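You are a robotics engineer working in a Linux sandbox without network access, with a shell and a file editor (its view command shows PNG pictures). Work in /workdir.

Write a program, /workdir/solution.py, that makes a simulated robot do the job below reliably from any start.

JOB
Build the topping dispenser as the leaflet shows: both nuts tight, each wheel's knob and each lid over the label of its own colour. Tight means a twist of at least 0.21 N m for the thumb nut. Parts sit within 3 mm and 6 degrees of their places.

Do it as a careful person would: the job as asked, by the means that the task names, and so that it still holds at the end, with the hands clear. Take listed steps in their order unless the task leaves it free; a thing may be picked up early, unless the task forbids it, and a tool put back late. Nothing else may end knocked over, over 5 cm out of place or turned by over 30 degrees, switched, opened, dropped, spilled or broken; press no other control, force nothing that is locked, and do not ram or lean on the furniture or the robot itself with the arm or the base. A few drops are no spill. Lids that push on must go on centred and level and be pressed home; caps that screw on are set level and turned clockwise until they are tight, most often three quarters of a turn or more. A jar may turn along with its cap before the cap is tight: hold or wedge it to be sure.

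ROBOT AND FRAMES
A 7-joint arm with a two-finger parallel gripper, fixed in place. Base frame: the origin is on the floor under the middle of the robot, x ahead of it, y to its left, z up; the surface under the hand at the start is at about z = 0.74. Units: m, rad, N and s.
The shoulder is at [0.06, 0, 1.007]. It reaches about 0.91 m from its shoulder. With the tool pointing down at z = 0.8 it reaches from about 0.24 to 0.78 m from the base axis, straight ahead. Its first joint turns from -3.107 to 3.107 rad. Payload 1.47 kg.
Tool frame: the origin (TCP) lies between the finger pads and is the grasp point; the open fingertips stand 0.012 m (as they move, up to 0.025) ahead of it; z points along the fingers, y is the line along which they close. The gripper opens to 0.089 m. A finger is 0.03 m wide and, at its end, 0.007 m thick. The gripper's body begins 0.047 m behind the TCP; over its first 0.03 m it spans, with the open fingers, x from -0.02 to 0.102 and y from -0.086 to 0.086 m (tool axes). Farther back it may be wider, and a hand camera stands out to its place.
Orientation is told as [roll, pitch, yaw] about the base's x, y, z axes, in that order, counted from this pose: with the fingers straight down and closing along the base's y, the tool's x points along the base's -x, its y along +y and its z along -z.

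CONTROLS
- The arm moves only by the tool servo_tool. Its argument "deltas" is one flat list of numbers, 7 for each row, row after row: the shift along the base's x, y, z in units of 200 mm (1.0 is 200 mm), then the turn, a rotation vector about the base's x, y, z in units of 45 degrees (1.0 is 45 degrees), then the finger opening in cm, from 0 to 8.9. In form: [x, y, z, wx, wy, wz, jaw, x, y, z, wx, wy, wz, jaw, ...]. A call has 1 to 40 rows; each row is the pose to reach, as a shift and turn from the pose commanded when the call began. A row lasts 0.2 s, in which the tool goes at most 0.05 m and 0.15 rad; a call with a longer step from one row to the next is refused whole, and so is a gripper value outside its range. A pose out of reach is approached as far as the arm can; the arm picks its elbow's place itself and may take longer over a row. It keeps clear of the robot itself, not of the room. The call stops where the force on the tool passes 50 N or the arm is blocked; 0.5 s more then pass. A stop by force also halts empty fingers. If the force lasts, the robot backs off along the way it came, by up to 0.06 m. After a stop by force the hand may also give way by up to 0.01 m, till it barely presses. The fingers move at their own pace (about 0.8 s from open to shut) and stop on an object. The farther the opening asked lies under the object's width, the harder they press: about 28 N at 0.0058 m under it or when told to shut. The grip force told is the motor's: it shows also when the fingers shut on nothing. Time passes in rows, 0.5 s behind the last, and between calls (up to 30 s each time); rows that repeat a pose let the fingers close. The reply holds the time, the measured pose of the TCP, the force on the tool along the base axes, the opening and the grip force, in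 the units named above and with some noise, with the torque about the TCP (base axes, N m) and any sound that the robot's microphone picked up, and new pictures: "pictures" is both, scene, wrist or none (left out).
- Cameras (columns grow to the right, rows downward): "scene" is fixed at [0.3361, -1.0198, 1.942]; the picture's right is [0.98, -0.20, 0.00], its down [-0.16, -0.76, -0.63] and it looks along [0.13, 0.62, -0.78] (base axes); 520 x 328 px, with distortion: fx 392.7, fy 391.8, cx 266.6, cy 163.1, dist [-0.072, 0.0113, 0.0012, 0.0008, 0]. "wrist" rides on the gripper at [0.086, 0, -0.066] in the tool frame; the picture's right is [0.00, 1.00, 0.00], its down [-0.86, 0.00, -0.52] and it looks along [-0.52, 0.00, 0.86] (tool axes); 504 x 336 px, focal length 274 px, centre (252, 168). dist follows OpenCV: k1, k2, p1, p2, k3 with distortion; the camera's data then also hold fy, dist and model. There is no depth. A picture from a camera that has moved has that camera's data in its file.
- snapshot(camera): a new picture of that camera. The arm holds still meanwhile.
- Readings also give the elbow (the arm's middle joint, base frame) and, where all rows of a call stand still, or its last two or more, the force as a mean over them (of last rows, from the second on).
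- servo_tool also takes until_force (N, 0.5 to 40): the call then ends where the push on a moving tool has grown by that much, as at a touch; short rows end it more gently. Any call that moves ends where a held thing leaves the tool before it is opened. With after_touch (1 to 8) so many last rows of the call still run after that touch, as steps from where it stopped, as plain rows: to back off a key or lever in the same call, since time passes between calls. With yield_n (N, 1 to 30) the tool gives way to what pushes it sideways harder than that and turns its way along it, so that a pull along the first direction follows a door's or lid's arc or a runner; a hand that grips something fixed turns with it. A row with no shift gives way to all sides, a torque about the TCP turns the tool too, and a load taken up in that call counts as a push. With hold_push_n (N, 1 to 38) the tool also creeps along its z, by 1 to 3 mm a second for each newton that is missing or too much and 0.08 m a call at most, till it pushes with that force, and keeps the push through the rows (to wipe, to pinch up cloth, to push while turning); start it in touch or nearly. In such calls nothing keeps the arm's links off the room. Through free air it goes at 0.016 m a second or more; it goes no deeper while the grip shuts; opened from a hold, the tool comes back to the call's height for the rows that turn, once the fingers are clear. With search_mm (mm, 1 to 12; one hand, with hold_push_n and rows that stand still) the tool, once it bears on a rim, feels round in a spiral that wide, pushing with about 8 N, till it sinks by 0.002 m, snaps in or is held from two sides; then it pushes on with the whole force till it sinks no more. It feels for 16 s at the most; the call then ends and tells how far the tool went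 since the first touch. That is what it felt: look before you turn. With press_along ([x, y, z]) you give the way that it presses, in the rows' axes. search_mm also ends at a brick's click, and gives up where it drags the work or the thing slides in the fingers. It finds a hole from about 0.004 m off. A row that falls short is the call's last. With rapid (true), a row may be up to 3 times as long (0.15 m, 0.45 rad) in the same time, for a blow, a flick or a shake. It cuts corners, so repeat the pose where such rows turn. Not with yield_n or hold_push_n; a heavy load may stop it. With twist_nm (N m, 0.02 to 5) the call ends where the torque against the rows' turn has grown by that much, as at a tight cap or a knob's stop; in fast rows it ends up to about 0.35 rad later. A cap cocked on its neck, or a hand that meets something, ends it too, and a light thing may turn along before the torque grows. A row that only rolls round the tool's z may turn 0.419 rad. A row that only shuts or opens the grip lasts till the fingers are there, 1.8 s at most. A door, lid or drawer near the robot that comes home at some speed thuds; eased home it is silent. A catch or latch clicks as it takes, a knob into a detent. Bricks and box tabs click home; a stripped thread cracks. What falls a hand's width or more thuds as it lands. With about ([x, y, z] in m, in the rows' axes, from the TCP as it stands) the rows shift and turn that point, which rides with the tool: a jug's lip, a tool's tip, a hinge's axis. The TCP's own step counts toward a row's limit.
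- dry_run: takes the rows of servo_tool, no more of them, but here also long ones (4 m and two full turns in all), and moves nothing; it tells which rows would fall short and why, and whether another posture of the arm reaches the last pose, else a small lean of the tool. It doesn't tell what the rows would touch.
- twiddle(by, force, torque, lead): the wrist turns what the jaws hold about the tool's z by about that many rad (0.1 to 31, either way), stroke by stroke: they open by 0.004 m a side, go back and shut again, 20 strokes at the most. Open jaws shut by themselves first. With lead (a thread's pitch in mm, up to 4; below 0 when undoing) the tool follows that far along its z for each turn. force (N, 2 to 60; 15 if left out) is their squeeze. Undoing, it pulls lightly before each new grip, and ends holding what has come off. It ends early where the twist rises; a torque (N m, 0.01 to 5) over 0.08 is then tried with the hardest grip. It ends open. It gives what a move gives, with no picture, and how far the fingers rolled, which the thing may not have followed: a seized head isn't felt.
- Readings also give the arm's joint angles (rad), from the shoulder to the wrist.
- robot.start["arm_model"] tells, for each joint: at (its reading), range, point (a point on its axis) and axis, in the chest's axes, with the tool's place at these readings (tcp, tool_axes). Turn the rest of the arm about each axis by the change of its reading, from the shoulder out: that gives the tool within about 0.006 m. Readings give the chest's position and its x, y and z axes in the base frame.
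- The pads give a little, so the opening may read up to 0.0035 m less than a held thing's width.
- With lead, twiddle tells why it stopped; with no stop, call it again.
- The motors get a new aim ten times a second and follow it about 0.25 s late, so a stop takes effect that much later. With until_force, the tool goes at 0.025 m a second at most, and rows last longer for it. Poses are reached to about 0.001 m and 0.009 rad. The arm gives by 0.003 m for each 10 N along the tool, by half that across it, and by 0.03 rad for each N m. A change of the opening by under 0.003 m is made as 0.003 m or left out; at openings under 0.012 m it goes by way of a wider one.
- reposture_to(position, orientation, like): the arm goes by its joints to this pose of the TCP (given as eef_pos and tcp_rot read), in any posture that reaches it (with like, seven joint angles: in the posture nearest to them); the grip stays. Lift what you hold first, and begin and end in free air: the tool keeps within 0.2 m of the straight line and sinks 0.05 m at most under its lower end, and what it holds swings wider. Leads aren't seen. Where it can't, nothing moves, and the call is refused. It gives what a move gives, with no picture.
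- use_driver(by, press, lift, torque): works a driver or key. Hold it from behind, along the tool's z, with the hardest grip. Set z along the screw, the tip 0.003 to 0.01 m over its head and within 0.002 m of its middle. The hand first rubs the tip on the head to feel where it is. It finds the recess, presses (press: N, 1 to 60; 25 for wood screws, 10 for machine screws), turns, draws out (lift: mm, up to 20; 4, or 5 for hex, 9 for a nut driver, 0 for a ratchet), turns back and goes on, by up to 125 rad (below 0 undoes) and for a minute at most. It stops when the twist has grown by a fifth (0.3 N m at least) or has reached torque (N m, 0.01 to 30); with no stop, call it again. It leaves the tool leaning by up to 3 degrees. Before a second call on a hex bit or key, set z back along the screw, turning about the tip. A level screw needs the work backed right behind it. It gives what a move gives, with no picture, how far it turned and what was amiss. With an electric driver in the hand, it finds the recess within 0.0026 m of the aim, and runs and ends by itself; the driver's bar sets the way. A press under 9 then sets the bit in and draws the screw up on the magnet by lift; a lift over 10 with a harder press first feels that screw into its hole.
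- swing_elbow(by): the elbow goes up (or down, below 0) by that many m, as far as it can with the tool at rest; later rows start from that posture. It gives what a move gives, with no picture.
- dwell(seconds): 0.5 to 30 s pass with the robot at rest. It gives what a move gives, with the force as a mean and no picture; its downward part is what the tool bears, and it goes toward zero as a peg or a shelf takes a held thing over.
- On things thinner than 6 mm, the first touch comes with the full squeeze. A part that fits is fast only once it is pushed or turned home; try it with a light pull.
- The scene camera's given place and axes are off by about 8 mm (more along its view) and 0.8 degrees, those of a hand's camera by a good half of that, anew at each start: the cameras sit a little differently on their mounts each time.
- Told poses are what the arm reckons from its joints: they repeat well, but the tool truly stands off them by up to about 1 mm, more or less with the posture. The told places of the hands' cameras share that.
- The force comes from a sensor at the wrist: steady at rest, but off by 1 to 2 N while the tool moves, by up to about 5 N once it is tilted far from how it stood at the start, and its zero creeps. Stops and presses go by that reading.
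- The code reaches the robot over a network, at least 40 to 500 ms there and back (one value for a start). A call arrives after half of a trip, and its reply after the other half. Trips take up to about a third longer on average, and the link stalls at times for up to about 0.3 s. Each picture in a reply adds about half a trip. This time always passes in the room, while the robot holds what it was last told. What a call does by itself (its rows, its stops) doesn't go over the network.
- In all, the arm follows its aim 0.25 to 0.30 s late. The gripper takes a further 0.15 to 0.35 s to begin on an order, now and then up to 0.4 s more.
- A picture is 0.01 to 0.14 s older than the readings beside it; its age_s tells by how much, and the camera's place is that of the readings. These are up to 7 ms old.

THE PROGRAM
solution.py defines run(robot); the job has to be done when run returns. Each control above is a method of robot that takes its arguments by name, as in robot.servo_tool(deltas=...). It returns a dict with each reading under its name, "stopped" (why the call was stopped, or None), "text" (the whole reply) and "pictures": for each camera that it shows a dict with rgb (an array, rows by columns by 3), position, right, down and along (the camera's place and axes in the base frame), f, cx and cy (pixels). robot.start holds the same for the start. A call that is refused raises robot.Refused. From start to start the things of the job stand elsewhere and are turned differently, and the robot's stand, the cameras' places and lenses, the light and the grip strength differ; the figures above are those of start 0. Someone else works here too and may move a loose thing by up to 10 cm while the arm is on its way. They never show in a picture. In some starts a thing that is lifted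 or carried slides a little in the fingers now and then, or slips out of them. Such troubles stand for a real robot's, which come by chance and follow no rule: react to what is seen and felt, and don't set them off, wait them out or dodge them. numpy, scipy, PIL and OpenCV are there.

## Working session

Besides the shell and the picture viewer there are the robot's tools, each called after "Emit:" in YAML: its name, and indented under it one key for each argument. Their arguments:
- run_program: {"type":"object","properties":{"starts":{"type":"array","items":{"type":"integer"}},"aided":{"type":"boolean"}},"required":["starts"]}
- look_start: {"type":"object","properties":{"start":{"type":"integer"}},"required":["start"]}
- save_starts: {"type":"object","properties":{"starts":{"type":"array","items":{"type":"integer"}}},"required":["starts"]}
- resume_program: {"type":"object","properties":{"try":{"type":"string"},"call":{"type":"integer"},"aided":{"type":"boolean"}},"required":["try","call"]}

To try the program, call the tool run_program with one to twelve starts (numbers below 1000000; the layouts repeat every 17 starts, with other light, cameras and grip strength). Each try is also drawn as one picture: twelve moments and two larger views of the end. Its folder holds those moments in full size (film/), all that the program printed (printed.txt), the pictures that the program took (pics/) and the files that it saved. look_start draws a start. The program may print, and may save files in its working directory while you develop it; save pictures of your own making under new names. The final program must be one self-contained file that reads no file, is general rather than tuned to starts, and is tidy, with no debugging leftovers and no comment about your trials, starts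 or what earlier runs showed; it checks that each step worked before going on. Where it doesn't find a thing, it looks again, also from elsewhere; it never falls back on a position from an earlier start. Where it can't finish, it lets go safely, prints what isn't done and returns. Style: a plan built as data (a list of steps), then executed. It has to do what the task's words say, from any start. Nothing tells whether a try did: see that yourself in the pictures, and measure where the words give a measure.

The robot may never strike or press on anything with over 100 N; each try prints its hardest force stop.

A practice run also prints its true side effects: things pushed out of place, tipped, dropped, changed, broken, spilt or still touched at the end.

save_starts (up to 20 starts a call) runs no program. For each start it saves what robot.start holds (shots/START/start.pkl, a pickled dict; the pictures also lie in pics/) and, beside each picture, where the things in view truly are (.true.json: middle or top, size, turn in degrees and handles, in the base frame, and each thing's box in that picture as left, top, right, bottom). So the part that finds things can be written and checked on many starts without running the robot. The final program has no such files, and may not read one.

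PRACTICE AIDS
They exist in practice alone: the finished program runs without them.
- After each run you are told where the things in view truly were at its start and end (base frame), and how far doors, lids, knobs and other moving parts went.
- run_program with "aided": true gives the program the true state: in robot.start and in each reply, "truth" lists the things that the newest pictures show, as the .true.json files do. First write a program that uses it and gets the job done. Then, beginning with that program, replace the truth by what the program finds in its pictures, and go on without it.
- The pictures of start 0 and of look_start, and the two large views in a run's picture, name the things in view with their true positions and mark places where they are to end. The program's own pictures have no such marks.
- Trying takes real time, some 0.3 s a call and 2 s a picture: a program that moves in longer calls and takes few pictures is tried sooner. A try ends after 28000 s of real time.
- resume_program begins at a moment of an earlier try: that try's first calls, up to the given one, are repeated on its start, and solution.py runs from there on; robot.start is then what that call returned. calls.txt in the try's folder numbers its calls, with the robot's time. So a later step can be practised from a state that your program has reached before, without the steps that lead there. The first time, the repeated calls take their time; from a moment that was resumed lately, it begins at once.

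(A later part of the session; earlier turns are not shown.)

```bash
cd /workdir && cat src/40_arm.py src/60_planner.py
```

```text
# ---------------------------------------------------------------- the arm

class Trouble(Exception):
    """A step did not work out."""


@dataclass
class Posture:
    """stretch: from shoulder to wrist; bend: how far the hand is from pointing along the forearm; spin: the last joint."""
    wrist: np.ndarray
    elbow: np.ndarray
    stretch: np.ndarray
    bend: np.ndarray
    spin: np.ndarray


class Arm:
    """Moves the tool, and knows roughly where the arm's links are for a pose of the tool."""
    UPPER_ARM, FOREARM, FOREARM_BEND, WRIST_BACK, WRIST_SIDE = 0.2977, 0.3512, 12.75 * DEG, 0.2468, 0.076
    STRETCH, SPIN, LEAN, OPEN = 0.641, 2.9, 71 * DEG, 0.089

    def __init__(self, robot):
        self.robot, self.jaw = robot, self.OPEN
        chest = frame(robot.start["chest position"], np.transpose(robot.start["chest axes"]))
        self.shoulder = carry(chest, robot.start["arm_model"]["point"][1])
        self.note(robot.start)
        self.aim = self.pose
        self.eye = Eye(inverse(self.pose) @ camera_pose(robot.start["pictures"]["wrist"]))

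    def note(self, reply):
        self.reply, self.opening = reply, reply["opening"]
        self.pose = frame(reply["eef_pos"], Rotation.from_euler("xyz", reply["tcp_rot"]).as_matrix() @ FINGERS_DOWN)

    def pose_at(self, bearing, radius, z, spin, lean_x=0.0, lean_y=0.0):
        """A pose from polar figures about the shoulder. At spin 0 the camera is on the far side of the hand."""
        about = flat(*self.shoulder[:2], 0, bearing)
        return about @ frame((radius, 0, z), turn((lean_x, lean_y, 0)) @ turn((np.pi - spin) * UP) @ FINGERS_DOWN)

    def polar(self, pose):
        out = pose[:2, 3] - self.shoulder[:2]
        rotation = turn(-heading(out) * UP) @ pose[:3, :3] @ FINGERS_DOWN
        lean = unit(np.cross(UP, rotation[:, 2])) * tilt(rotation)
        spin = wrap(np.pi - heading(turn(-lean) @ rotation[:, 0]))
        return np.array([heading(out), length(out), pose[2, 3], spin, *lean[:2]])

    def links(self, poses):
        """The arm's posture for each pose, with the elbow up."""
        axis = poses[:, :3, 2]
        forearm = poses[:, :3, 3] - self.WRIST_BACK * axis - self.shoulder
        behind = forearm.copy()
        for _ in range(4):
            side = unit(axis * (forearm * axis).sum(1, keepdims=True) - forearm)
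            wrist = behind + self.WRIST_SIDE * side
            stretch = np.linalg.norm(wrist, axis=1, keepdims=True)
            out = wrist / stretch
            above = unit(UP - out * out[:, 2:])
            slope = np.arccos(np.clip((stretch ** 2 + self.FOREARM ** 2 - self.UPPER_ARM ** 2)
                                      / (2 * stretch * self.FOREARM), -1, 1))
            forearm = out * np.cos(slope + self.FOREARM_BEND) - above * np.sin(slope + self.FOREARM_BEND)
        elbow = wrist - self.FOREARM * (out * np.cos(slope) - above * np.sin(slope))
        across = np.cross(out, above)
        return Posture(wrist + self.shoulder, elbow + self.shoulder, stretch[:, 0],
                       bend=(axis * np.cross(forearm, across)).sum(1) + 0.6 * np.abs((axis * across).sum(1)),
                       spin=np.arctan2((side * poses[:, :3, 1]).sum(1), -(side * poses[:, :3, 0]).sum(1)))

    def wound_up(self):
        """Whether the elbow or the shoulder has drifted far from the usual posture."""
        return (length(self.links(self.pose[None]).elbow[0] - self.reply["elbow"]) > 0.07
                or abs(self.reply["joint angles"][0] - self.polar(self.pose)[0]) > 1.2)

    def drawn_in(self, poses):
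        """The poses, each moved toward the shoulder as far as it takes to be within reach."""
        poses = np.array(poses)
        for _ in range(3):
            excess = np.maximum(self.links(poses).stretch - self.STRETCH - 3 * MM, 0)
            poses[:, :2, 3] += excess[:, None] * unit(self.shoulder[:2] - poses[:, :2, 3])
        return poses

    def ends(self, start, goal):
        """Polar figures for a move from here, with the spins on the same side of its limit as the last joint."""
        a, b = self.polar(start), self.polar(goal)
        for figures, joint in ((a, self.reply["joint angles"][6]), (b, self.links(goal[None]).spin[0])):
            figures[3] = joint + wrap(figures[3] - joint)
        return a, b

    def arc(self, start, goal):
        """Poses round the shoulder from start to goal, a row apart."""
        a, b = self.ends(start, goal)
        bearing, radius, z, spin, *lean = b - a
        count = max(length((bearing * max(a[1], b[1]), radius, z)) / 0.04, length((bearing - spin, *lean)) / 0.125)
        return list(self.drawn_in([self.pose_at(*(a + part * (b - a))) for part in steps(count)]))

    def line(self, start, goal, step=0.025):
        return list(self.drawn_in(straight(start, goal, step)))

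    def rows(self, poses):
        """The rows of one call, for as many of the poses as a call takes."""
        rows = []
        for pose in poses[:40]:
            shift, swing = difference(self.aim, pose)
            if length(swing) > 2.8:
                break
            rows.append([*shift / 0.2, *swing / (45 * DEG), np.clip(100 * self.jaw, 0, 8.9)])
        return np.array(rows)

    def call(self, control, aim=None, **arguments):
        """Runs a control and keeps track of the commanded pose. Returns why it stopped early, or None."""
        try:
            self.note(getattr(self.robot, control)(**arguments))
        except self.robot.Refused as refusal:
            raise Trouble(f"{control} was refused: {refusal}") from refusal
        self.aim = self.pose
        if "left the tool" in (self.reply["stopped"] or ""):
            raise Trouble("the part slipped out of the fingers")
        if aim is not None and not self.reply["stopped"] and near(aim, self.pose, 1.5 * MM, 1.5 * DEG):
            self.aim = between(aim, self.pose, 0.25)
        return self.reply["stopped"]

    def follow(self, poses, **options):
        """Goes through the poses. Returns why the arm stopped early, or None."""
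        poses = [pose for a, b in itertools.pairwise([self.aim, *poses]) for pose in straight(a, b, 0.047, 0.145)]
        while poses:
            rows = self.rows(poses)
            aim, poses = poses[len(rows) - 1], poses[len(rows):]
            if self.call("servo_tool", aim, deltas=rows.ravel().tolist(), **options):
                return self.reply["stopped"]
            if not near(aim, self.pose, 0.025, 12 * DEG):
                return "the arm fell short"
        return None

    def move(self, poses):
        stopped = self.follow(poses)
        if stopped:
            raise Trouble(f"a move ended early: {stopped}")

    def move_to(self, goal):
        self.move(self.line(self.aim, goal))

    def feel_to(self, goal, force, via=None):
        """Goes slowly toward the goal till it meets that much force. Returns how far it stayed short."""
        start = self.aim if via is None else via
        self.follow(self.line(self.aim, start, 5 * MM) + self.line(start, goal, 5 * MM), until_force=force)
        return unit(difference(start, goal)[0]) @ difference(self.pose, goal)[0]

    def press(self, force, **options):
        self.rest(5, hold_push_n=force, press_along=[0.0, 0.0, -1.0], **options)

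    def unwind(self, pose):
        """Goes to the pose with the elbow up and the arm in one plane."""
        bearing, _, _, spin, *_ = self.polar(pose)
        angles = Rotation.from_matrix(pose[:3, :3] @ FINGERS_DOWN).as_euler("xyz")
        self.call("reposture_to", position=pose[:3, 3].tolist(), orientation=angles.tolist(),
                  like=[float(bearing), -0.2, 0.0, 1.9, 0.0, 1.44, float(spin)])

    def rest(self, rows=1, **options):
        return self.follow([self.aim] * rows, **options)

    @property
    def squeezing(self):
        return self.opening > self.jaw + 3 * MM

    def set_jaw(self, opening):
        self.jaw = opening
        self.rest()

    def look(self):
        self.rest(pictures="wrist")
        return View(self.reply["pictures"]["wrist"], self.eye, self.opening)


# ---------------------------------------------------------------- choosing grasps and ways

@dataclass(frozen=True)
class Seat:
    """Where a part belongs, in mm in the stand's frame."""
    kind: Kind
    x: int
    z: float
    y: float = MIDLINE

    def pose(self, stand):
        return stand.pose @ flat(self.x * MM, self.y * MM, self.z * MM)

    def releases(self, stand):
        """The poses in which the part may be let go."""
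        return self.pose(stand) @ np.array([flat(z=self.kind.drop * MM, yaw=2 * np.pi * part) for part in steps(self.kind.symmetry)])

    def holds(self, thing, stand):
        """Whether the thing sits here, well within the 3 mm and 6 degrees that are asked."""
        place = self.pose(stand)
        yaw = wrap(heading((inverse(place) @ thing.pose)[:, 0]) * self.kind.symmetry) / self.kind.symmetry
        return (length(thing.middle - carry(place, self.kind.shape.middle)) < 2.6 * MM
                and (self.kind is NUT or abs(yaw) < 4 * DEG) and (self.kind is WHEEL or tilt(thing.pose) < 4 * DEG))

    def takes(self, thing):
        return thing.kind is self.kind and thing.station in (None, self.x)


@dataclass
class Shift:
    """Brings a thing to another place, with the tool starting at this pose: held in the grasp, or pushed if there is none."""
    thing: Thing
    place: np.ndarray
    tool: np.ndarray
    opening: float
    grasp: Grasp = None


def cheapest(costs, count):
    return [i for i in np.argsort(costs)[:count] if np.isfinite(costs[i])]


class Planner:
    """Finds grasps, parking places and routes that keep the hand and the arm clear of things."""

    def __init__(self, arm, scene, seats):
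        self.arm, self.scene, self.seats = arm, scene, seats
        self.whim, self.chance = 0.0, np.random.default_rng(0)

    def room(self, tools, opening, things, load=()):
        """For each pose of the tool, the least gap round the hand, the forearm and the load's points."""
        spheres = np.vstack([hand_spheres(opening), *(np.r_[point, 0] for point in load)])
        posture = self.arm.links(tools)
        forearm = posture.wrist[:, None] + np.linspace(0, 0.7, 6)[:, None] * (posture.elbow - posture.wrist)[:, None]
        centres = np.hstack([spheres[:, :3] @ tools[:, :3, :3].transpose(0, 2, 1) + tools[:, None, :3, 3], forearm])
        radii = np.r_[spheres[:, 3], [0.075] * 6]
        gaps = centres[..., 2] - self.scene.table
        for thing in things:
            low, high = thing.points.min(0), thing.points.max(0)
            close = np.maximum(low - centres, centres - high).max(-1) < radii + 0.03
            gaps[close] = np.minimum(gaps[close], thing.distance(centres[close]))
        return (gaps - radii).min(1)

    def strain(self, tools, width, things):
        """How awkward it is to come to each of these poses from above and grip; infinite where it cannot be done.

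        After a failure the whim adds some chance, so that another way gets tried.
        """
        posture, raised = self.arm.links(tools), self.arm.links(frame(0.2 * UP) @ tools)
        stretch, lean = posture.stretch, np.arccos(np.clip(-tools[:, 2, 2], -1, 1))
        spin = np.maximum(np.abs(posture.spin), np.abs(raised.spin))
        fine = ((stretch < Arm.STRETCH) & (stretch > np.minimum(0.16 + 0.4 * lean, 0.34) - 0.1 * self.whim) & (posture.bend > 0.15)
                & (spin < Arm.SPIN) & (lean < Arm.LEAN))
        room = np.where(fine, 1.0, 0.0)
        for back, up in ((0, 0), (0.02, 0), (0.045, 0), (HOVER, 0), (HOVER, 0.06), (HOVER, 0.12)):
            way = frame(up * UP) @ backed_off(tools[room > 1.5 * MM], back)
            room[room > 1.5 * MM] = np.minimum(room[room > 1.5 * MM], self.room(way, width + PLAY, things))
        strain = (np.maximum(1 - room / (7 * MM), 0) + 20 * np.maximum(stretch - 0.62, 0) + 3 * np.maximum(0.3 - stretch, 0)
                  + 0.03 * spin + np.maximum(spin - 2.6, 0) + lean + self.whim * self.chance.random(len(tools)))
        return np.where(room > 1.5 * MM, strain, np.inf)

    def costs(self, kind, pose, things, onward=0.0):
        """The cost of each of a kind's grasps for a part at this pose, with the cost of what is to follow."""
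        widths, tools = np.array([grasp.width for grasp in kind.grasps]), pose @ np.array([grasp.tool for grasp in kind.grasps])
        costs = np.array([grasp.cost for grasp in kind.grasps]) + onward
        for width in set(widths):
            chosen = (widths == width) & np.isfinite(costs)
            costs[chosen] += self.strain(tools[chosen], width, things)
        return costs

    def before(self, seat):
        """The dispenser as it will be when the seat's turn comes."""
        stand = self.scene.stand
        return [stand, *(Thing(each.kind, each.pose(stand)) for each in self.seats[:self.seats.index(seat)])]

    def seats_for(self, thing):
        return [seat for seat in self.seats if seat.takes(thing) and seat not in self.scene.filled]

    def seating_costs(self, seat):
        """The cost of ending in the seat with each grasp."""
        turned, things = seat.releases(self.scene.stand), self.before(seat)
        return np.array([self.strain(turned @ grasp.tool, grasp.width, things).min() if grasp.upright else np.inf
                         for grasp in seat.kind.grasps])

    @staticmethod
    def leans(kind, lying):
        """How far the hand leans in each grasp of a part that lies so; infinite where it would meet the table."""
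        def lean(grasp):
            tool, spheres = lying @ grasp.tool, hand_spheres(grasp.width + PLAY)
            clear = (carry(tool, spheres[:, :3])[:, 2] - spheres[:, 3]).min() > 1.5 * MM
            return np.pi - tilt(tool) if clear and np.pi - tilt(tool) < Arm.LEAN else np.inf

        return np.array([lean(grasp) for grasp in kind.grasps])

    def best_grasp(self, thing, onward=0.0):
        """The cost of the best grasp for the thing where it lies, and that grasp."""
        costs = self.costs(thing.kind, thing.pose, self.scene.without(thing), onward)
        return costs.min(), thing.kind.grasps[costs.argmin()]

    # ---- getting at parts that cannot be taken as they lie

    def gets_cut_off(self, thing):
        """Whether the dispenser will keep the hand from the thing when its turn comes."""
        things = self.scene.without(*self.scene.loose()) + self.before(self.seats_for(thing)[-1])
        return not np.isfinite(self.costs(thing.kind, thing.pose, things)).any()

    def parking_places(self, thing, lying, others):
        """Poses for the thing, lying so on bare table; the roomiest and handiest first."""
        chart = self.scene.chart
        edge = ndimage.distance_transform_edt(self.scene.bare) * Chart.CELL
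        free = np.minimum(6 * edge, ndimage.distance_transform_edt(~self.scene.covered(others)) * Chart.CELL)
        spots = chart.places(8 * np.argwhere(free[::8, ::8] > 0.025)[:, ::-1])
        poses = np.tile([flat(z=self.scene.table, yaw=2 * np.pi * part) for part in steps(18)], (len(spots), 1, 1))
        poses[:, :2, 3] = np.repeat(spots, 18, 0)
        outline = np.unique(carry(lying, thing.kind.shape.filling)[:, :2].round(3), axis=0)
        cells = chart.cells(outline @ poses[:, :2, :2].transpose(0, 2, 1) + poses[:, None, :2, 3])
        gap = free[cells[..., 1], cells[..., 0]].min(1)
        radius, way = (np.linalg.norm(poses[:, :2, 3] - point[:2], axis=1) for point in (self.arm.shoulder, thing.middle))
        order = np.argsort(3 * np.abs(radius - 0.57) + 0.8 * way - 15 * np.minimum(gap, 0.06))
        return poses[order[gap[order] > 10 * MM]] @ lying

    def stages(self, thing):
        """The ways to let the thing go that bring it nearer to standing upright, and last the way that it lies."""
        kind = thing.kind
        stages = [(np.eye(3), 0), *(stage for stage in kind.stages if tilt(stage[0]) < tilt(thing.pose) - 25 * DEG)]
        if tilt(thing.pose) > 50 * DEG:
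            stages.append((thing.pose[:3, :3], MM))
        return list(itertools.starmap(kind.lying, stages))

    def parking(self, thing, others, avoid):
        """A grasp and a place from where the thing can be taken to its seat, or else be stood up."""
        kind, seats = thing.kind, self.seats_for(thing)
        picks, future = self.costs(kind, thing.pose, others), self.before(seats[-1])
        stages = [(lying, self.leans(kind, lying)) for lying in self.stages(thing) if np.isfinite(picks).any()]
        for lying, leans in stages:
            further = [other_leans for other, other_leans in stages if tilt(other) < tilt(lying) - 25 * DEG]
            later = np.min(further, 0) if tilt(lying) > 62 * DEG else 0.0 if tilt(lying) else self.seating_costs(seats[0])
            firsts = cheapest(picks + leans, 10)
            later = later + np.array([grasp.cost for grasp in kind.grasps])
            seconds = cheapest(later + leans, 12)
            places = self.parking_places(thing, lying, [*others, *avoid]) if firsts and seconds else ()
            for batch in (places[i:i + 200] for i in range(0, len(places), 200)):
                costs = picks[firsts, None] + self.strains(kind, firsts, batch, others)
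                fine = np.isfinite(costs).any(0)
                costs[:, fine] += (later[seconds, None] + self.strains(kind, seconds, batch[fine], [*others, *future])).min(0)
                which, where = np.unravel_index(costs.argmin(), costs.shape)
                if np.isfinite(costs[which, where]):
                    grasp = kind.grasps[firsts[which]]
                    return Shift(thing, batch[where], thing.pose @ grasp.tool, grasp.width + PLAY, grasp)
        return None

    def strains(self, kind, indices, places, things):
        return np.array([self.strain(places @ kind.grasps[i].tool, kind.grasps[i].width, things) for i in indices])

    def refuge(self, thing, tool, width):
        """A place to put down a thing that is held with the tool at this pose in its frame."""
        others = self.scene.without(thing)
        for stage in [(np.eye(3), 0), *thing.kind.stages, (thing.pose[:3, :3], 0)]:
            places = self.parking_places(thing, thing.kind.lying(*stage), others)[:1500]
            costs = self.strain(places @ tool, width, others) + np.arange(len(places)) / 1000
            if np.isfinite(costs).any():
                return places[costs.argmin()]
        raise Trouble(f"there is no place to put down the {thing.kind.name}")

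    def pushing(self, thing, others, avoid):
        """A push with the fingers that slides the thing over the table to where it can be gripped."""
        inward, jam = heading(self.arm.shoulder - thing.middle), min(thing.gap(others), 0) - 2 * MM
        along, useful = heading(thing.pose[:, 0]), np.min([self.leans(thing.kind, lying) for lying in self.stages(thing)], 0)
        if not avoid and np.isfinite(self.costs(thing.kind, thing.pose, others, useful)).any():
            return None
        for distance, angle in itertools.product((0.06, 0.1, 0.15, 0.2), sorted(range(-165, 181, 15), key=abs)):
            way = turn((along + 15 * DEG * np.round((inward - along) / (15 * DEG)) + angle * DEG) * UP)[:, 0]
            path = [Thing(thing.kind, shifted(thing.pose, part * distance * way)) for part in steps(distance / 0.015)]
            column, row = self.scene.chart.cells(path[-1].middle)
            if (self.scene.area[row, column] and all(each.gap(others) > jam for each in path) and path[-1].gap(avoid) > 0
                    and all(np.isfinite(self.costs(thing.kind, each.pose, others, useful)).any() for each in path[-2:])):
                opening = np.clip(0.4 * np.ptp(thing.points @ np.cross(UP, way)), 0.016, 0.07)
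                tools = self.pushers(thing, way, opening)
                costs = self.strain(tools, opening - PLAY, [thing, *others]) + 20 * tools[:, 2, 3]
                for part in steps(3):
                    costs += self.strain(frame(part * (distance + 0.01) * way) @ tools, opening - PLAY, others) / 3
                if np.isfinite(costs).any():
                    return Shift(thing, path[-1].pose, tools[costs.argmin()], opening)
        return None

    def pushers(self, thing, way, opening):
        """Poses with the fingertips low down and just behind the thing."""
        tools, fingers = [], hand_spheres(opening)
        fingers = fingers[fingers[:, 2] > 0]
        for lean, spin in itertools.product((0, 20, 30, 40, 50, -20, -35), range(0, 360, 90)):
            rotation = turn(lean * DEG * np.cross(UP, way)) @ turn((heading(way) + spin * DEG) * UP) @ FINGERS_DOWN
            tips = np.r_[fingertip(opening) * rotation[:2, 2], (fingers[:, :3] @ rotation[2] - fingers[:, 3]).min()]
            tools += [frame(np.r_[thing.middle[:2], thing.points[:, 2].min() + height] - back * way - tips, rotation)
                      for back in np.arange(0.01, 0.22, 0.005) for height in (5 * MM, 17 * MM)]
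        tools = np.array(tools)
        return tools[self.room(frame(0.016 * way) @ tools, opening, [thing]) < -MM]

    def remedy(self, thing):
        """A shift of the thing, or of one in its way, that helps toward taking it to its seat."""
        def shift_of(part, away=(), avoid=()):
            others = self.scene.without(part, *away)
            return self.parking(part, others, avoid) or self.pushing(part, others, avoid)

        around = sorted((other for other in self.scene.loose() if other is not thing), key=lambda other: other.gap([thing]))
        for count in range(min(len(around), 6) + 1):
            shift = shift_of(thing, around[:count])
            if shift and count:
                needed = Thing(HAND, shift.tool), Thing(thing.kind, shift.place)
                shift = next(filter(None, (shift_of(other, (), needed) for other in around[count - 1::-1])), None)
                if not shift:
                    break
            if shift:
                return shift
        raise Trouble(f"there is no way to take the {thing.kind.name}")

    # ---- routes

    def gaps(self, poses, things, load=()):
        return self.room(np.array(poses), max(self.arm.opening, self.arm.jaw), things, load)

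    def lifted(self, pose):
        """The pose, raised till there is ample room round the hand and the wrist is clear of the robot."""
        poses = self.arm.drawn_in([shifted(pose, rise * UP) for rise in np.arange(0, 0.3, 0.015)])
        poses = poses[self.arm.links(poses).stretch > 0.22]
        return poses[np.argmax(np.minimum(self.gaps(poses, self.scene.things), 0.025))]

    def route(self, goal):
        """For the empty hand: up, across above all loose things and whatever else is on the way, and down."""
        start, things = self.arm.aim, self.scene.things
        if near(start, goal, 0.12, 5 * DEG) and self.gaps(self.arm.line(start, goal, 0.01), things).min() > 0.012:
            return self.arm.line(start, goal, 0.04)
        for height in max(start[2, 3], goal[2, 3], self.scene.table + 0.145) + np.arange(0, 0.32, 0.02):
            up, over = (shifted(pose, (height - pose[2, 3]) * UP) for pose in (start, goal))
            across = self.arm.arc(up, over)
            if self.gaps(across, things).min() > 0.022:
                break
        return self.with_ends([up, *across], goal)

    def with_ends(self, across, goal):
        """Adds the way straight up to the first pose and straight down from the last, with a halt at the corners."""
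        rise, fall = self.arm.line(self.arm.aim, across[0], 0.04), self.arm.line(across[-1], goal, 0.04)
        return ((rise + rise[-1:] if across[0][2, 3] > self.arm.aim[2, 3] + 3 * MM else []) + across[1:]
                + (across[-1:] + fall if across[-1][2, 3] > goal[2, 3] + MM else []))

    def carrying_route(self, goal, thing, load):
        """With a part in hand: low and over bare table for as long as can be, so that a fall does the least harm."""
        start, things, chart = self.arm.aim, self.scene.without(thing), self.scene.chart
        hazards = self.scene.hazards(things)
        margin = np.clip(self.gaps([goal], things, load)[0] - 4 * MM, 0.01, 0.02)

        def risk(poses):
            points = load @ poses[:, :3, :3].transpose(0, 2, 1) + poses[:, None, :3, 3]
            cells = chart.cells(points)
            harm = hazards[cells[..., 1], cells[..., 0]].mean(1) * (points[..., 2].min(1) - self.scene.table + 0.02)
            return np.linalg.norm(np.diff(poses[:, :3, 3], axis=0), axis=1) @ (harm[1:] + harm[:-1])

        ways = [self.ground_way(corners, goal, load) for corners in self.detours(start[:2, 3], goal[:2, 3])]
        ways = [self.over_things(way, goal, things, load, margin) for way in [ways[0], *sorted(ways[1:], key=risk)[:4]]]
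        return self.with_ends(list(min(ways, key=lambda way: risk(np.array([start, *way, goal])))), goal)

    def detours(self, start, goal):
        """The corners of ways over the table: the straight one, and others that come to the goal from all sides."""
        shoulder = self.arm.shoulder[:2]
        ways = [[start, start + 0.9 * (goal - start), goal]]
        for angle, far, aside in itertools.product(range(0, 360, 45), (0.11, 0.15), (-0.12, -0.06, 0, 0.06, 0.12)):
            gate = goal + far * (self.scene.stand.pose[:3, :3] @ turn(angle * DEG * UP))[:2, 0]
            corners = [(start + gate) / 2 + aside * unit(gate - start)[::-1] * (1, -1), gate]
            if all(0.28 < length(corner - shoulder) < 0.72 for corner in corners):
                ways.append([start, *corners, goal])
        return ways

    def ground_way(self, corners, goal, load):
        """Poses along the corners with the load just above the table. The hand has done its turning by the last corner."""
        a, b = self.arm.ends(self.arm.aim, goal)
        lengths = np.linalg.norm(np.diff(corners, axis=0), axis=1) + MM
        turned = np.minimum(np.r_[0, np.cumsum(lengths)] / lengths[:-1].sum(), 1)
        stops = [np.r_[heading(out), length(out), (a + part * (b - a))[2:]]
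                 for out, part in zip(corners - self.arm.shoulder[:2], turned)]
        stops[-2][3] = np.clip(b[3] + stops[-2][0] - b[0], -3, 3)
        figures = stops[:1]
        for (one, other), distance in zip(itertools.pairwise(stops), lengths):
            bearing, _, _, spin, *lean = other - one
            figures += [one + part * (other - one) for part in steps(max(distance / 0.03, length((bearing - spin, *lean)) / 0.135))]
        poses = np.array([self.arm.pose_at(*each) for each in figures])
        poses[:, 2, 3] = self.scene.table + 0.035 - (poses[:, 2, :3] @ load.T).min(1)
        return poses

    def over_things(self, poses, goal, things, load, margin):
        """Raises the poses to a way that climbs no sooner and no higher than the things beneath it ask for."""
        rises = np.arange(0, 0.33, 0.015)
        trials = self.arm.drawn_in(np.vstack([frame(rise * UP) @ poses for rise in rises]))
        tight = self.gaps(trials, things, load).reshape(len(rises), -1) < margin
        heights = poses[:, 2, 3] + (tight * (rises[:, None] + rises[1])).max(0)
        heights[0], heights[-1] = self.arm.aim[2, 3], goal[2, 3]
        along = np.r_[0, np.cumsum(np.linalg.norm(np.diff(poses[:, :2, 3], axis=0), axis=1))]
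        heights = (heights - 2 * np.maximum(np.abs(along - along[:, None]) - 0.032, 0)).max(1)
        poses = poses.copy()
        poses[:, 2, 3] = np.minimum(np.maximum.accumulate(heights), np.maximum.accumulate(heights[::-1])[::-1])
        return self.arm.drawn_in(poses)
```

```bash
cd /workdir && cat src/50_scene.py
```

```text
# ---------------------------------------------------------------- what is where

GOOD_FIT, FAIR_FIT, POOR_FIT = 0.5, 0.38, 0.27
PLAY = 9 * MM
HOVER, LIFT = 0.07, 0.045
REST_OVERHANG = 0.035


@dataclass(eq=False)
class Thing:
    """station: where along the stand the label of its colour is, if it has a colour."""
    kind: Kind
    pose: np.ndarray
    station: int = None
    mounted: bool = False

    @property
    def middle(self):
        return carry(self.pose, self.kind.shape.middle)

    @property
    def points(self):
        return carry(self.pose, self.kind.shape.filling)

    def distance(self, points):
        """How far the points are from the thing; below zero inside it."""
        boxes = np.array(self.kind.shape.boxes)
        beyond = np.abs(carry(inverse(self.pose), points)[..., None, :] - boxes[:, 0]) - boxes[:, 1]
        return (np.linalg.norm(np.maximum(beyond, 0), axis=-1) + np.minimum(beyond.max(-1), 0)).min(-1)

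    def gap(self, others):
        return min((other.distance(self.points).min() for other in others), default=1.0)


def outlines(things):
    return [(thing.kind.shape, thing.pose) for thing in things]


def backed_off(tool, by=HOVER):
    """The pose, or each of the poses, drawn back and up without a move toward either finger."""
    way, side, backed = UP - tool[..., :3, 2], tool[..., :3, 1], np.array(tool)
    backed[..., :3, 3] += by * unit(way - side * side[..., 2:])
    return backed


class Scene:
    """The things on the table, found and followed in pictures."""

    def __init__(self):
        self.things, self.filled, self.table, self.stand = [], {}, 0.74, None
        self.grey, self.wood, self.labels = None, None, {}
        self.chart, self.area, self.bare = None, None, None

    def loose(self, kind=None):
        return [thing for thing in self.things if thing.kind in PARTS and kind in (None, thing.kind) and not thing.mounted]

    def built(self):
        return [thing for thing in self.things if thing.mounted]

    def without(self, *things):
        return [thing for thing in self.things if thing not in things]

    def in_front_of(self, thing, ignore=()):
        """The outlines of whatever is near enough to hide some of the thing."""
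        return outlines(other for other in self.without(thing, *ignore) if thing.gap([other]) < 0.1)

    @staticmethod
    def best_views(thing, views, count=5):
        sights = [view.pose[:3, 3] - thing.middle for view in views]
        worth = np.array([view.sees(thing.points).mean() ** 0.5 * sight[2] / (sight @ sight) for view, sight in zip(views, sights)])
        return [views[i] for i in np.argsort(-worth)[:count] if worth[i] > 0.3 * worth.max()]

    def fit(self, thing, views, doubt, tries=(frame(),), reaches=(4, 3, 2, 2), ignore=(), count=5):
        """The best pose for the thing near where it is held to be, and how well that fits (0..1)."""
        views, others = self.best_views(thing, views, count), self.in_front_of(thing, ignore)
        return max((refine(thing.kind.shape, thing.pose @ start, views, others, doubt, reaches) for start in tries),
                   key=lambda result: result[1])

    def sightings(self, chart, kind, ignore=(), least=GOOD_FIT):
        """Things of this kind that the chart shows, apart from the known ones, the surest first."""
        tries = [frame()]
        if kind is GRATE:
            tries = [flat(x=x * MM) for x in (0, -5.5, 5.5, -11, 11)]
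        elif kind in (CHUTE, HOPPER, LID):
            tries.append(flat(yaw=90 * DEG))
        doubt = spread(4, 5, 6, 4) if kind is BRIDGE else spread(3, 0, 0, 5)
        rated = []
        for lying in kind.laid:
            for score, pose in chart.matches(kind.shape, lying, kind.symmetry, kind.count + 6):
                thing = Thing(kind, pose)
                if thing.gap(self.without(*ignore)) > -4 * MM:
                    thing.pose, share = self.fit(thing, chart.views, doubt, tries, (5, 4, 3, 2, 2), ignore)
                    rated.append((score + share, share, thing))
        found = []
        for _, share, thing in sorted(rated, key=lambda entry: -entry[0]):
            if share > least and thing.gap(found) > -4 * MM:
                thing.station = self.station_of(thing, chart.views)
                found.append(thing)
        return found

    def rummage(self, kind, views, centre, reach, rises):
        """Guesses at a stray part near the centre, lying any way at one of these heights over the table."""
        reach += np.linalg.norm(kind.shape.filling - kind.shape.middle, axis=1).max()
        chart = Chart(views, centre - reach, centre + reach, self.table, self.things)
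        matches = [match for attitude in kind.fallen for match in chart.matches(kind.shape, kind.lying(attitude), 1, 3, rises)]
        guesses = []
        for _, pose in sorted(matches, key=lambda match: -match[0])[:300]:
            thing = Thing(kind, pose)
            rivals = sum(length(thing.middle - guess.middle) < 0.04 for guess in guesses)
            if len(guesses) < 50 and rivals < 30 and self.overlap(thing) < 10 * MM:
                guesses.append(thing)
        return guesses

    def weigh(self, guesses, views):
        """Fits the guesses to the views. Returns pairs of merit and thing, the best first."""
        rated = []
        for guess in guesses:
            pose, share = self.fit(guess, views, spread(4, 5, 12, 8), reaches=(7, 5, 4, 3, 2, 2), count=7)
            thing = Thing(guess.kind, pose)
            if self.overlap(thing) < 7 * MM:
                rated.append((share - self.oddness(thing, views), thing))
        return sorted(rated, key=lambda pair: -pair[0])

    def oddness(self, thing, views):
        """How much speaks against a pose: it sinks into something, rests on nothing, or has its dark end the wrong way."""
        oddness = 40 * max(self.overlap(thing) - 2 * MM, 0) * (thing.kind is not WHEEL)
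        oddness += 0.04 * (min(thing.points[:, 2].min() - self.table, thing.gap(self.things)) > 3 * MM)
        if "dark" in thing.kind.shape.tones:
            dark, clear = (np.vstack([view.colours(carry(thing.pose, thing.kind.shape.tones[patch])) for view in views])
                           for patch in ("dark", "clear"))
            oddness += 0.2 * (dark.sum() * len(clear) > 0.85 * clear.sum() * len(dark))
        return oddness

    def settle(self, thing, views):
        """Sets a thing that all but stands on the table exactly so, and reads its colour."""
        lean = abs(np.arcsin(thing.pose[2, 1])) if thing.kind is WHEEL else tilt(thing.pose)
        level = flat(*thing.middle[:2], self.table, heading(thing.pose[:, 1]) - 90 * DEG) @ thing.kind.lying(np.eye(3))
        if lean < (1.5 if thing.kind.long else 6) * DEG and abs(Thing(thing.kind, level).middle[2] - thing.middle[2]) < 2.5 * MM:
            thing.pose = self.fit(Thing(thing.kind, level), views, spread(2, 0, 0, 3))[0]
        thing.station = self.station_of(thing, views)

    def overlap(self, thing):
        """How deep the thing would lie in the table or in another thing; hollow things take in others, but not their like."""
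        def depth(inner, outer):
            hollow = outer.kind in (NUT, CHUTE, WHEEL, HOPPER) or outer.kind is TRAY and outer.mounted
            twins = outer.kind is inner.kind and length(outer.middle - inner.middle) < 0.02
            return 1.0 if twins else -inner.gap([outer]) - 20 * MM * hollow

        return max(self.table - thing.points[:, 2].min(), *(max(depth(thing, other), depth(other, thing)) for other in self.things))

    def hue(self, thing, patch, views):
        """The direction in which a patch's colour leaves grey; glare changes it little."""
        points = carry(thing.pose, thing.kind.shape.tones[patch])
        colours = np.vstack([view.colours(points) for view in self.best_views(thing, views, 8)]) / self.grey
        return unit((colours / (colours.mean(1, keepdims=True) + 1e-6) - 1).sum(0))

    def station_of(self, thing, views):
        if "colour" not in thing.kind.shape.tones:
            return None
        hue = self.hue(thing, "colour", views)
        return max(STATIONS, key=lambda x: hue @ self.labels[x])

    def calibrate(self, views):
        """Finds the stand's pose, the table's height and the camera's true place together; reads the labels."""
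        rough, eye = self.stand.pose, views[0].eye

        def place(x):
            return [inverse(view.told @ frame(x[6:9], turn(x[9:]))) @ nudged(rough, x[:6], rough[:3, 3]) for view in views]

        x, share, _ = fit_edges([(view, STAND.shape, ()) for view in views], place,
                                np.r_[spread(10, 4, 0, 3), spread(6, 6, 0.6, 0.6)], (14, 10, 7, 5, 3, 2, 2, 1.5))
        eye.error, self.stand.pose = frame(x[6:9], turn(x[9:])), nudged(rough, x[:6], rough[:3, 3])
        self.table = self.stand.pose[2, 3]
        around = [(x * MM, y * MM, 0) for x in range(-200, 201, 20) for y in (-80, 85, 110, 135)]
        self.grey, self.wood = (np.median(np.vstack([view.colours(carry(self.stand.pose, points)) for view in views]), 0)
                                for points in (STAND.shape.tones["grey"], around))
        self.labels = {x: self.hue(self.stand, x, views) for x in STATIONS}
        return share

    def chart_of(self, views, centre, reach):
        """A chart of as much of the square round the centre as the views look down on."""
        below = np.array([view.on_level(view.centre[None], self.table)[0] for view in views])
        return Chart(views, np.maximum(centre - reach, below.min(0) - 0.36), np.minimum(centre + reach, below.max(0) + 0.36),
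                     self.table)

    def find_leaflet(self, views):
        """Looks behind the stand for a leaning sheet with a white border."""
        def whiteness(patch):
            points = LEAFLET.shape.tones[patch] @ poses[:, :3, :3].transpose(0, 2, 1) + poses[:, None, :3, 3]
            white, shown = sum(np.array([view.sample(view.open_sight * (view.rgb[..., 2] > least), points).sum(1)
                                         for least in (min(1.6 * self.wood[2], 220), -1)]) for view in views)
            return white / (shown + 10)

        grid = itertools.product(np.arange(-0.3, 0.3, 0.02), np.arange(0.1, 0.45, 0.01), np.arange(-30, 31, 3) * DEG)
        poses = self.stand.pose @ np.array([flat(x, y, 0, yaw) for x, y, yaw in grid]) @ LEAFLET.laid[0]
        pose, share = max((refine(LEAFLET.shape, poses[i], views, (), spread(15, 2, 1, 2), (12, 8, 4, 2))
                           for i in np.argsort(whiteness("beside") - whiteness("paper"))[:6]), key=lambda result: result[1])
        if share > FAIR_FIT:
            self.things.append(Thing(LEAFLET, pose))

    def take_stock(self, views):
        """Lists all the things that the views show round the stand, and notes where the table is bare."""
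        self.chart = self.chart_of(views, self.stand.middle, 0.8)
        self.things = [self.stand]
        self.find_leaflet(views)
        for kind in PARTS:
            for thing in self.sightings(self.chart, kind):
                if thing.station in self.lacking(kind):
                    self.things.append(thing)
        self.chart.layers.clear()
        points = np.vstack([thing.points for thing in self.things if thing.kind is not LEAFLET])
        self.area = self.chart.hull(points)
        self.bare = self.chart.bare(self.wood) | self.covered(self.loose(), 6 * MM)
        self.bare &= self.area & ~self.covered(self.loose(BRIDGE), REST_OVERHANG)

    def covered(self, things, margin=0.0):
        cells = np.zeros(self.chart.size[::-1], bool)
        for thing in things:
            cells |= self.chart.hull(thing.points)
        return ndimage.distance_transform_edt(~cells) * Chart.CELL <= margin

    def hazards(self, things):
        """A map of how bad it would be for a part to fall there."""
        hazards = np.where(self.bare, 1.0, 2.0) + 0.3 * ndimage.distance_transform_edt(~self.area)
        behind = carry(self.stand.pose, list(itertools.product((-0.17, 0.17), (0, 0.25), (0,))))
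        hazards[self.chart.hull(behind)] += 3
        for thing in things:
            harm = 1 + 40 * np.ptp(thing.points[:, 2]) if thing in self.loose() else 4 if thing is self.stand else 10
            hazards = np.maximum(hazards, harm * self.covered([thing], 0.015))
        return hazards

    def lacking(self, kind):
        """The stations of the parts of this kind that are not accounted for; None for each one without a colour."""
        known = [thing.station for thing in self.things if thing.kind is kind]
        return [x for x in STATIONS if x not in known] if "colour" in kind.shape.tones else [None] * (kind.count - len(known))

    def missing(self):
        return [kind for kind in PARTS if self.lacking(kind)]

    def gone(self, thing, views):
        """Whether the views show the thing's place well, and the thing is not there."""
        others = self.in_front_of(thing)
        shown = sum(view.sees(thing.points, others).mean() * view.steepness(thing.middle) for view in views)
        return shown > 1.2 and self.fit(thing, views, spread(1, 1, 1, 1))[1] < FAIR_FIT

    def move_dispenser(self, change):
        for thing in self.built():
            thing.pose = change @ thing.pose

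    def follow_dispenser(self, views):
        """Corrects the place of the stand and of all that is mounted on it. Returns how well they fit the views."""
        pairs, pivot = list(itertools.product(views, self.built())), views[0].tool[:3, 3]
        step, share, _ = fit_edges([(view, thing.kind.shape, self.in_front_of(thing)) for view, thing in pairs],
                                   lambda x: [inverse(view.pose) @ nudged(thing.pose, x, pivot) for view, thing in pairs],
                                   spread(1, 0, 0, 0.1))
        if share < POOR_FIT:
            raise Trouble("the stand is not where it was")
        self.move_dispenser(nudged(frame(), step, pivot))
        return share

    def review(self, views):
        """Finds the stand again if it has been moved, and forgets the loose things that are no longer in their places."""
        if self.gone(self.stand, views):
            chart = self.chart_of(views, self.stand.middle, 0.35)
            for stand in self.sightings(chart, STAND, self.things, FAIR_FIT)[:1]:
                self.move_dispenser(stand.pose @ inverse(self.stand.pose))
        self.things = self.without(*(thing for thing in self.loose() if self.gone(thing, views)))
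```

```bash
cd /workdir && cat dev/sub.py dev/wrap.py dev/trace.py dev/drops.py && cat dev/t_last.py && sed -n 1,200p dev/t_sim.py
```

```text
def sub(f,a,b):
    f='/workdir/src/'+[x for x in __import__('os').listdir('/workdir/src') if x.startswith(str(f))][0] if isinstance(f,int) else f
    s=open(f).read(); assert s.count(a)==1,(f,a,s.count(a)); open(f,'w').write(s.replace(a,b))
def block(n,start,end,new):
    f='/workdir/src/'+[x for x in __import__('os').listdir('/workdir/src') if x.startswith(str(n))][0]; s=open(f).read(); a=s.index(start); b=s.index(end,a+1); open(f,'w').write(s[:a]+new+s[b:])


# ================= dev only
import pickle, time, traceback
np.set_printoptions(precision=3, suppress=True, linewidth=200)
LOG = []
def show(p): return f'({p[0,3]*1000:.1f},{p[1,3]*1000:.1f},{p[2,3]*1000:.1f}) yaw {heading(p[:,0])/DEG:.1f} tilt {min(tilt(p),np.pi-tilt(p))/DEG:.1f}'
def _pack(r):
    r = dict(r)
    r['pictures'] = {k: {**p, 'rgb': cv2.imencode('.png', p['rgb'])[1]} for k, p in (r.get('pictures') or {}).items()}
    return r
class Rec:
    def __init__(s, robot):
        s.r = robot; s.start = robot.start; s.Refused = robot.Refused; s.n = 0; s.t0 = time.time(); s.npic = 0
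        LOG.append(dict(n=0, name='start', kw={}, reply=_pack(robot.start), t=0, dt=0))
    def __getattr__(s, name):
        def call(**kw):
            t = time.time(); s.n += 1
            r = getattr(s.r, name)(**kw)
            LOG.append(dict(n=s.n, name=name, kw=kw, reply=_pack(r), t=t - s.t0, dt=time.time() - t))
            return r
        return call
def save_log(): pickle.dump(LOG, open('log.pkl', 'wb'))
_run = run
def run(robot):
    global REC
    REC = Rec(robot); del LOG[1:]
    try: _run(REC)
    except Exception: traceback.print_exc(file=__import__('sys').stdout)
    finally:
        save_log()


# ---- dev tracing
import functools
NOTE = open('note.txt', 'w')
def note(*a):
    print(f'[{REC.n}]', *a, file=NOTE, flush=True)
def delta(a, b):
    d = inverse(a) @ b
    return f'{np.round(d[:3,3]*1000,1)} {np.round(turn_vector(d)/DEG,1)}'
def hook(cls, name, after=None, before=None):
    if not hasattr(cls, name): return
    f = getattr(cls, name)
    @functools.wraps(f)
    def g(self, *a, **k):
        st = before(self, *a, **k) if before else None
        r = f(self, *a, **k)
        if after: after(self, r, st, *a, **k)
        return r
    setattr(cls, name, g)
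    for i, p in enumerate(PLAN):
        if p[1] is f: PLAN[i] = (p[0], g, *p[2:])
def extra(reply):
    skip = ('time_s', 'eef_pos', 'tcp_rot', 'joint angles', 'elbow', 'chest', 'gripper_force')
    return ' | '.join(l for l in reply['text'].split('\n') if not l.startswith(skip))
KINDS = {k.name: k for k in PARTS + (STAND, LEAFLET)}
SHAPES = {id(k.shape): n for n, k in KINDS.items()}
_init = Trouble.__init__
def _t(self, *a): _init(self, *a); note('TROUBLE', *a)
Trouble.__init__ = _t
hook(View, '__init__', lambda s, r, st, *a: setattr(s, 'n', REC.n))
def rec_fit(view, things, tag): LOG.append(dict(name='fit', n=view.n, dt=0, tag=tag, error=view.eye.error, items=[(t.kind.name, p) for t, p in things]))
def _fit(s, r, st, thing, views, *a, **k):
    if len(views) <= 2 and len(a) < 2:
        note('  fit', thing.kind.name, delta(thing.pose, r[0]), round(r[1], 2), '| in stand', show(inverse(s.stand.pose) @ r[0]) if s.stand else '')
        rec_fit(views[-1], [(thing, r[0])], 'fit')
hook(Scene, 'fit', _fit)
hook(Scene, 'calibrate', lambda s, r, st, v: note('cal', round(r, 2), delta(frame(), v[0].eye.error), show(s.stand.pose)))
hook(Scene, 'take_stock', lambda s, r, st, *v: note('stock missing', [k.name for k in s.missing()], 'leaflet' * any(t.kind is LEAFLET for t in s.things)))
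hook(Job, 'check_grip', lambda s, r, st, v: (note('  grip', s.held.kind.name, delta(frame(), s.in_hand @ inverse(st)), round(r, 2)), rec_fit(v, [(s.held, s.held.pose)], 'grip')), lambda s, v: s.in_hand)
hook(Scene, 'follow_dispenser', lambda s, r, st, v: (note('  disp', delta(st, s.stand.pose), round(r, 2)), rec_fit(v[0], [(t, t.pose) for t in s.built()], 'disp')), lambda s, v: s.stand.pose)
hook(Job, 'pick', lambda s, r, st, t, g: note('  picked', s.arm.opening, s.arm.reply['joint angles']), lambda s, t, g: note(' pick', t.kind.name, show(t.pose), 'cost', round(g.cost, 2), 'w', g.width, 'polar', s.arm.polar(t.pose @ g.tool)))
hook(Job, 'rearrange', None, lambda s, sh: note(' PARK' if sh.grasp else ' PUSH', sh.thing.kind.name, show(sh.thing.pose), 'to', show(sh.place)))
def save_state(s):
    sc = s.scene
    LOG.append(dict(name='state', n=REC.n, dt=0, mount=s.arm.eye.mount, error=s.arm.eye.error, things=[(t.kind.name, t.pose, t.station, t.mounted) for t in sc.things],
                    attrs={k: getattr(sc, k) for k in ('table', 'grey', 'wood', 'labels')}, bare=np.packbits(sc.bare), area=np.packbits(sc.area), chart=(sc.chart.low, sc.chart.size), jaw=s.arm.jaw))
    save_log()
for _n in ('mount', 'screw_on'): hook(Job, _n, None, lambda s, seat: (note('MOUNT', seat.kind.name, seat.x, 't', s.arm.reply['time_s']), save_state(s)))
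hook(Arm, 'feel_to', lambda s, r, st, g, f, *a: note('  feel short', round(r * 1000, 1), delta(g, s.pose), extra(s.reply)))
hook(Arm, 'press', lambda s, r, st, *a, **k: note('  push', a, k, delta(st, s.pose), extra(s.reply)), lambda s, *a, **k: s.pose)
KNOWN = {'time_s', 'eef_pos', 'tcp_rot', 'contact_force', 'torque', 'opening', 'gripper_force', 'joint angles', 'elbow', 'chest position', 'chest axes', 'stopped', 'text', 'pictures', 'truth', 'mean force', "joints allow a turn about the tool's z of", 'arm_model'}
hook(Arm, 'note', lambda s, r, st, reply: (LOG[-1]['name'] == 'twiddle' or any(k not in KNOWN and not k.startswith('stopped in') for k in reply)) and note('  !!', LOG[-1]['name'], reply['time_s'], reply['eef_pos'], extra(reply)))
hook(Job, 'insert', lambda s, r, st, seat: note('  INSERTED', seat.kind.name, round(r * 1000, 1)))
hook(Job, 'recover', None, lambda s: (note(' RECOVER', s.held and s.held.kind.name, show(s.arm.pose), s.arm.opening), save_log()))
hook(Job, 'search', None, lambda s, p: (note(' SEARCH', p), s.scene.chart and save_state(s)))
hook(Scene, 'review', lambda s, r, st, v: note('  review gone', [(t.kind.name, show(t.pose)) for t in st if t not in s.things], 'new', [(t.kind.name, show(t.pose)) for t in s.things if t not in st], 'missing', [k.name for k in s.missing()]), lambda s, v: list(s.things))
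def say(G): return ' | '.join(f'{m:.2f} {np.round(t.middle*1000)} t{tilt(t.pose)/DEG:.0f}' for m, t in G)
hook(Scene, 'weigh', lambda s, r, st, g, v: g and note('  weigh', g[0].kind.name, len(g), say(r[:2])))
hook(Job, 'examine', lambda s, r, st, *a: r and note('  FOUND', s.scene.things[-1].kind.name, s.scene.things[-1].station, say([(0, s.scene.things[-1])])))
hook(Job, 'straighten_up', None, lambda s: note('  straighten', s.arm.reply['joint angles']))
hook(Job, 'confirm', lambda s, r, st, seat, t: note('  CONFIRMED', seat.kind.name, delta(seat.pose(s.scene.stand), t.pose)))
hook(Job, 'inspect', lambda s, r, st: note('INSPECTED t', s.arm.reply['time_s']), lambda s: save_state(s))
hook(Job, 'lower', lambda s, r, st, p: note('  lowered', show(st.pose)), lambda s, p: s.held)


# ---- dev: drops at random while carrying
DROP = dict(p=0.22, rng=None, armed=None, job=None)
def _arm_drop(s, goal):
    if DROP['rng'] is None: DROP['rng'] = np.random.default_rng(int(LOG[0]['reply']['pictures']['wrist']['rgb'].sum()))
    DROP['job'] = s; DROP['armed'] = DROP['rng'].random() if s.held and DROP['rng'].random() < DROP['p'] else None
hook(Job, 'go', None, _arm_drop)
_call = Arm.call
def _dcall(s, control, aim=None, **k):
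    if DROP['armed'] is not None and control == 'servo_tool':
        R = np.reshape(k['deltas'], (-1, 7)).copy(); i = int(DROP['armed'] * len(R)); DROP['armed'] = None
        R = R[:i + 6]; R[max(i - 1, 0):, 6] = min(s.opening * 100 + 1.5, 8.9)
        note('DROP', DROP['job'].held.kind.name, i, 'of', len(k['deltas']) // 7, 'height', round(s.aim[2, 3] + R[i, 2] * .2 - .74, 3))
        _call(s, control, None, deltas=R.ravel().tolist()); s.rest()
        raise Trouble('(dropped for practice)')
    return _call(s, control, aim, **k)
Arm.call = _dcall
_print = print
def print(*a, **k):
    if 'file' in k or str(a[0]).startswith('The '): _print(*a, **k)
    elif str(a[0]).startswith('Not done'): _print(a[0][:70])
import sys; sys.path.insert(0,'/workdir/dev')
from t_sim import *
def sim_at(d,n=9999):
    j=Sim(d); sc=j.scene; scene_from_state([l for l in load_log(d) if l['name']=='state' and l['n']<=n][-1],sc); j.all=list(sc.things)
    for s in j.planner.seats:
        for t in sc.built():
            if t.kind is s.kind and length(t.pose[:3,3]-s.pose(sc.stand)[:3,3])<.02: sc.filled[s]=t
    j.straighten_up(); return j,[s for s in j.planner.seats if s not in sc.filled][0]
if __name__=='__main__':
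  for a in sys.argv[1:]:
    d,*n=a.split(':'); j,seat=sim_at(d,*map(int,n)); t0=time.time()
    try: j.set_in(seat); res='ok'
    except Trouble as e: res='FAIL '+str(e)
    print(a,res,f'{time.time()-t0:.0f}s',' | '.join(j.out))
"""kinematic dry run of the job logic with perfect perception: python dev/t_sim.py 1 4 10 | RUN"""
import sys; sys.path.insert(0,'/workdir/dev')
from lib import *
from types import SimpleNamespace as NS
KINDS={k.name:k for k in PARTS+(STAND,LEAFLET)}
def scene_from_state(st,sc):
    sc.things=[Thing(KINDS[a],b,c,d) for a,b,c,d in st['things']]; sc.stand=sc.things[0]
    for k,v in st['attrs'].items(): setattr(sc,k,v)
    low,size=st['chart']; sc.chart=Chart([],low,low+1,sc.table); sc.chart.size=size; sc.bare=np.unpackbits(st['bare'])[:size.prod()].reshape(size[::-1])>0
    sc.area=np.unpackbits(st['area'])[:size.prod()].reshape(size[::-1])>0 if 'area' in st else sc.chart.hull(np.vstack([t.points for t in sc.things if t.kind is not LEAFLET]))
def scene_from_truth(i,s):
    for t in truth(i):
        k=[k for k in PARTS+(STAND,) if t['name'].endswith(k.name)][0]
        st={'purple':-80,'orange':0,'green':80}.get(t['name'].split()[0])
        s.things.append(Thing(k,flat(*t['centre'][:2],.752 if k is BRIDGE else .74,t['yaw']*DEG),st,mounted=k is STAND))
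        if k is STAND: s.stand=s.things[-1]
    s.chart=Chart([],(0,-.8),(1.2,.8),.74); s.area=s.chart.hull(np.vstack([t.points for t in s.things]))
    s.bare=s.area&~s.covered([s.stand])&~s.covered(s.loose(BRIDGE),REST_OVERHANG)
    rng=np.random.default_rng(i)
    while s.missing():
        k=s.missing()[0]; t=Thing(k,flat(rng.uniform(.33,.76),rng.uniform(-.5,.5),.74),s.lacking(k)[0])
        if t.gap(s.things)>.02: s.things.append(t)
class Sim(Job):
    def __init__(s,i):
        if str(i).isdigit(): start=pickle.load(open(f'/workdir/shots/{i}/start.pkl','rb'))
        else: L=load_log(i); start=L[0]['reply']
        Job.__init__(s,NS(start=start),BASE_SEATS+UPPER_SEATS); s.out=[]; s.rows=0; s.track=[]; s.worst=(1,''); s.reach=0; s.carries=[]
        scene_from_truth(int(i),s.scene) if str(i).isdigit() else scene_from_state([l for l in L if l['name']=='state'][0],s.scene)
        s.all=list(s.scene.things); a=s.arm
        def call(control,aim=None,**k):
            if control=='reposture_to': aim=frame(k['position'],Rotation.from_euler('xyz',k['orientation']).as_matrix()@FINGERS_DOWN)
            if control=='twiddle': return 'torque'
            if control=='servo_tool':
                R=np.reshape(k['deltas'],(-1,7)); P=np.array([nudged(a.aim,np.r_[r[:3]*.2,r[3:6]*45*DEG],a.aim[:3,3]) for r in R]); s.rows+=len(R)+4
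                po=a.links(P); s.reach=max(s.reach,po.stretch.max()); sp=np.unwrap(np.r_[a.reply['joint angles'][6],po.spin])
                if np.abs(sp).max()>3.05: s.out.append(f'SPIN {sp[::4].round(1)} {s.held and s.held.kind.name} {[f.name for f in __import__("traceback").extract_stack()][3:-4]}')
                if s.going:
                    load=carry(s.in_hand,s.held.kind.shape.filling) if s.held else ()
                    Q=[q for x,y in itertools.pairwise([a.aim,*P]) for q in straight(x,y,.008)]
                    g=s.planner.gaps(Q,s.scene.without(s.held),load); g0=min(g[0],g[-1])
                    if g.min()<min(g0-.002,.008): s.out.append(f'CLOSE {g.min()*1000:.0f} {s.held and s.held.kind.name}')
                    if s.held: s.carries.append((s.held.kind.name,np.array([a.aim,*P])@s.in_hand))
            a.aim=a.pose=aim; a.opening=s.grasp.width if s.held else max(a.jaw,s.w) if a.jaw<s.w-.005 else a.jaw
            po=a.links(aim[None]); a.reply={'stopped':None,'joint angles':[a.polar(aim)[0],0,0,0,0,0,po.spin[0]],'elbow':po.elbow[0]}
        a.call=call; a.look=lambda:None; s.w=0; s.going=False
        s.scene.fit=lambda t,*x,**k:(t.pose,1.); s.scene.follow_dispenser=lambda v:1.; s.scene.gone=lambda *x:False
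    def go(s,g): s.going=True; Job.go(s,g); s.going=False
    def check_grip(s,v): s.held.pose=s.arm.pose@s.in_hand
    def pick(s,t,g): s.w=g.width; Job.pick(s,t,g); s.w=0
    def search(s,p):
        for t in s.all:
            if t not in s.scene.things:
                if s.last.grasp is None: t.pose=s.last.place
                elif t.kind is LID and tilt(t.pose)<1.2: t.pose=flat(*t.middle[:2],s.scene.table,.3)
                s.scene.things.append(t)
    def rearrange(s,sh):
        s.last=sh; r=lambda p:length((p[:3,3]-s.arm.shoulder)[:2])
        s.out.append(f"{'park' if sh.grasp else 'PUSH'} {sh.thing.kind.name} r{r(sh.thing.pose):.2f}>{r(sh.place):.2f} lean{180-tilt(sh.tool)/DEG:.0f}"+(f' tilt {tilt(sh.thing.pose)/DEG:.0f}>{tilt(sh.place)/DEG:.0f}' if tilt(sh.thing.pose)>.3 else '')+(' early' if not s.seat else ''))
        Job.rearrange(s,sh)
if __name__=='__main__':
    for i in sys.argv[1:]:
        j=Sim(i); j.straighten_up(); t0=time.time()
        for title,action,*args in PLAN[3:-1]:
            try: getattr(j,action.__name__)(*args)
            except Trouble as e: j.out.append(f'TROUBLE {title}: {e}'); break
        print(i,f'cpu {time.time()-t0:.0f} move {j.rows*.2:.0f}s reach {j.reach:.3f}',' | '.join(j.out),flush=True)
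```

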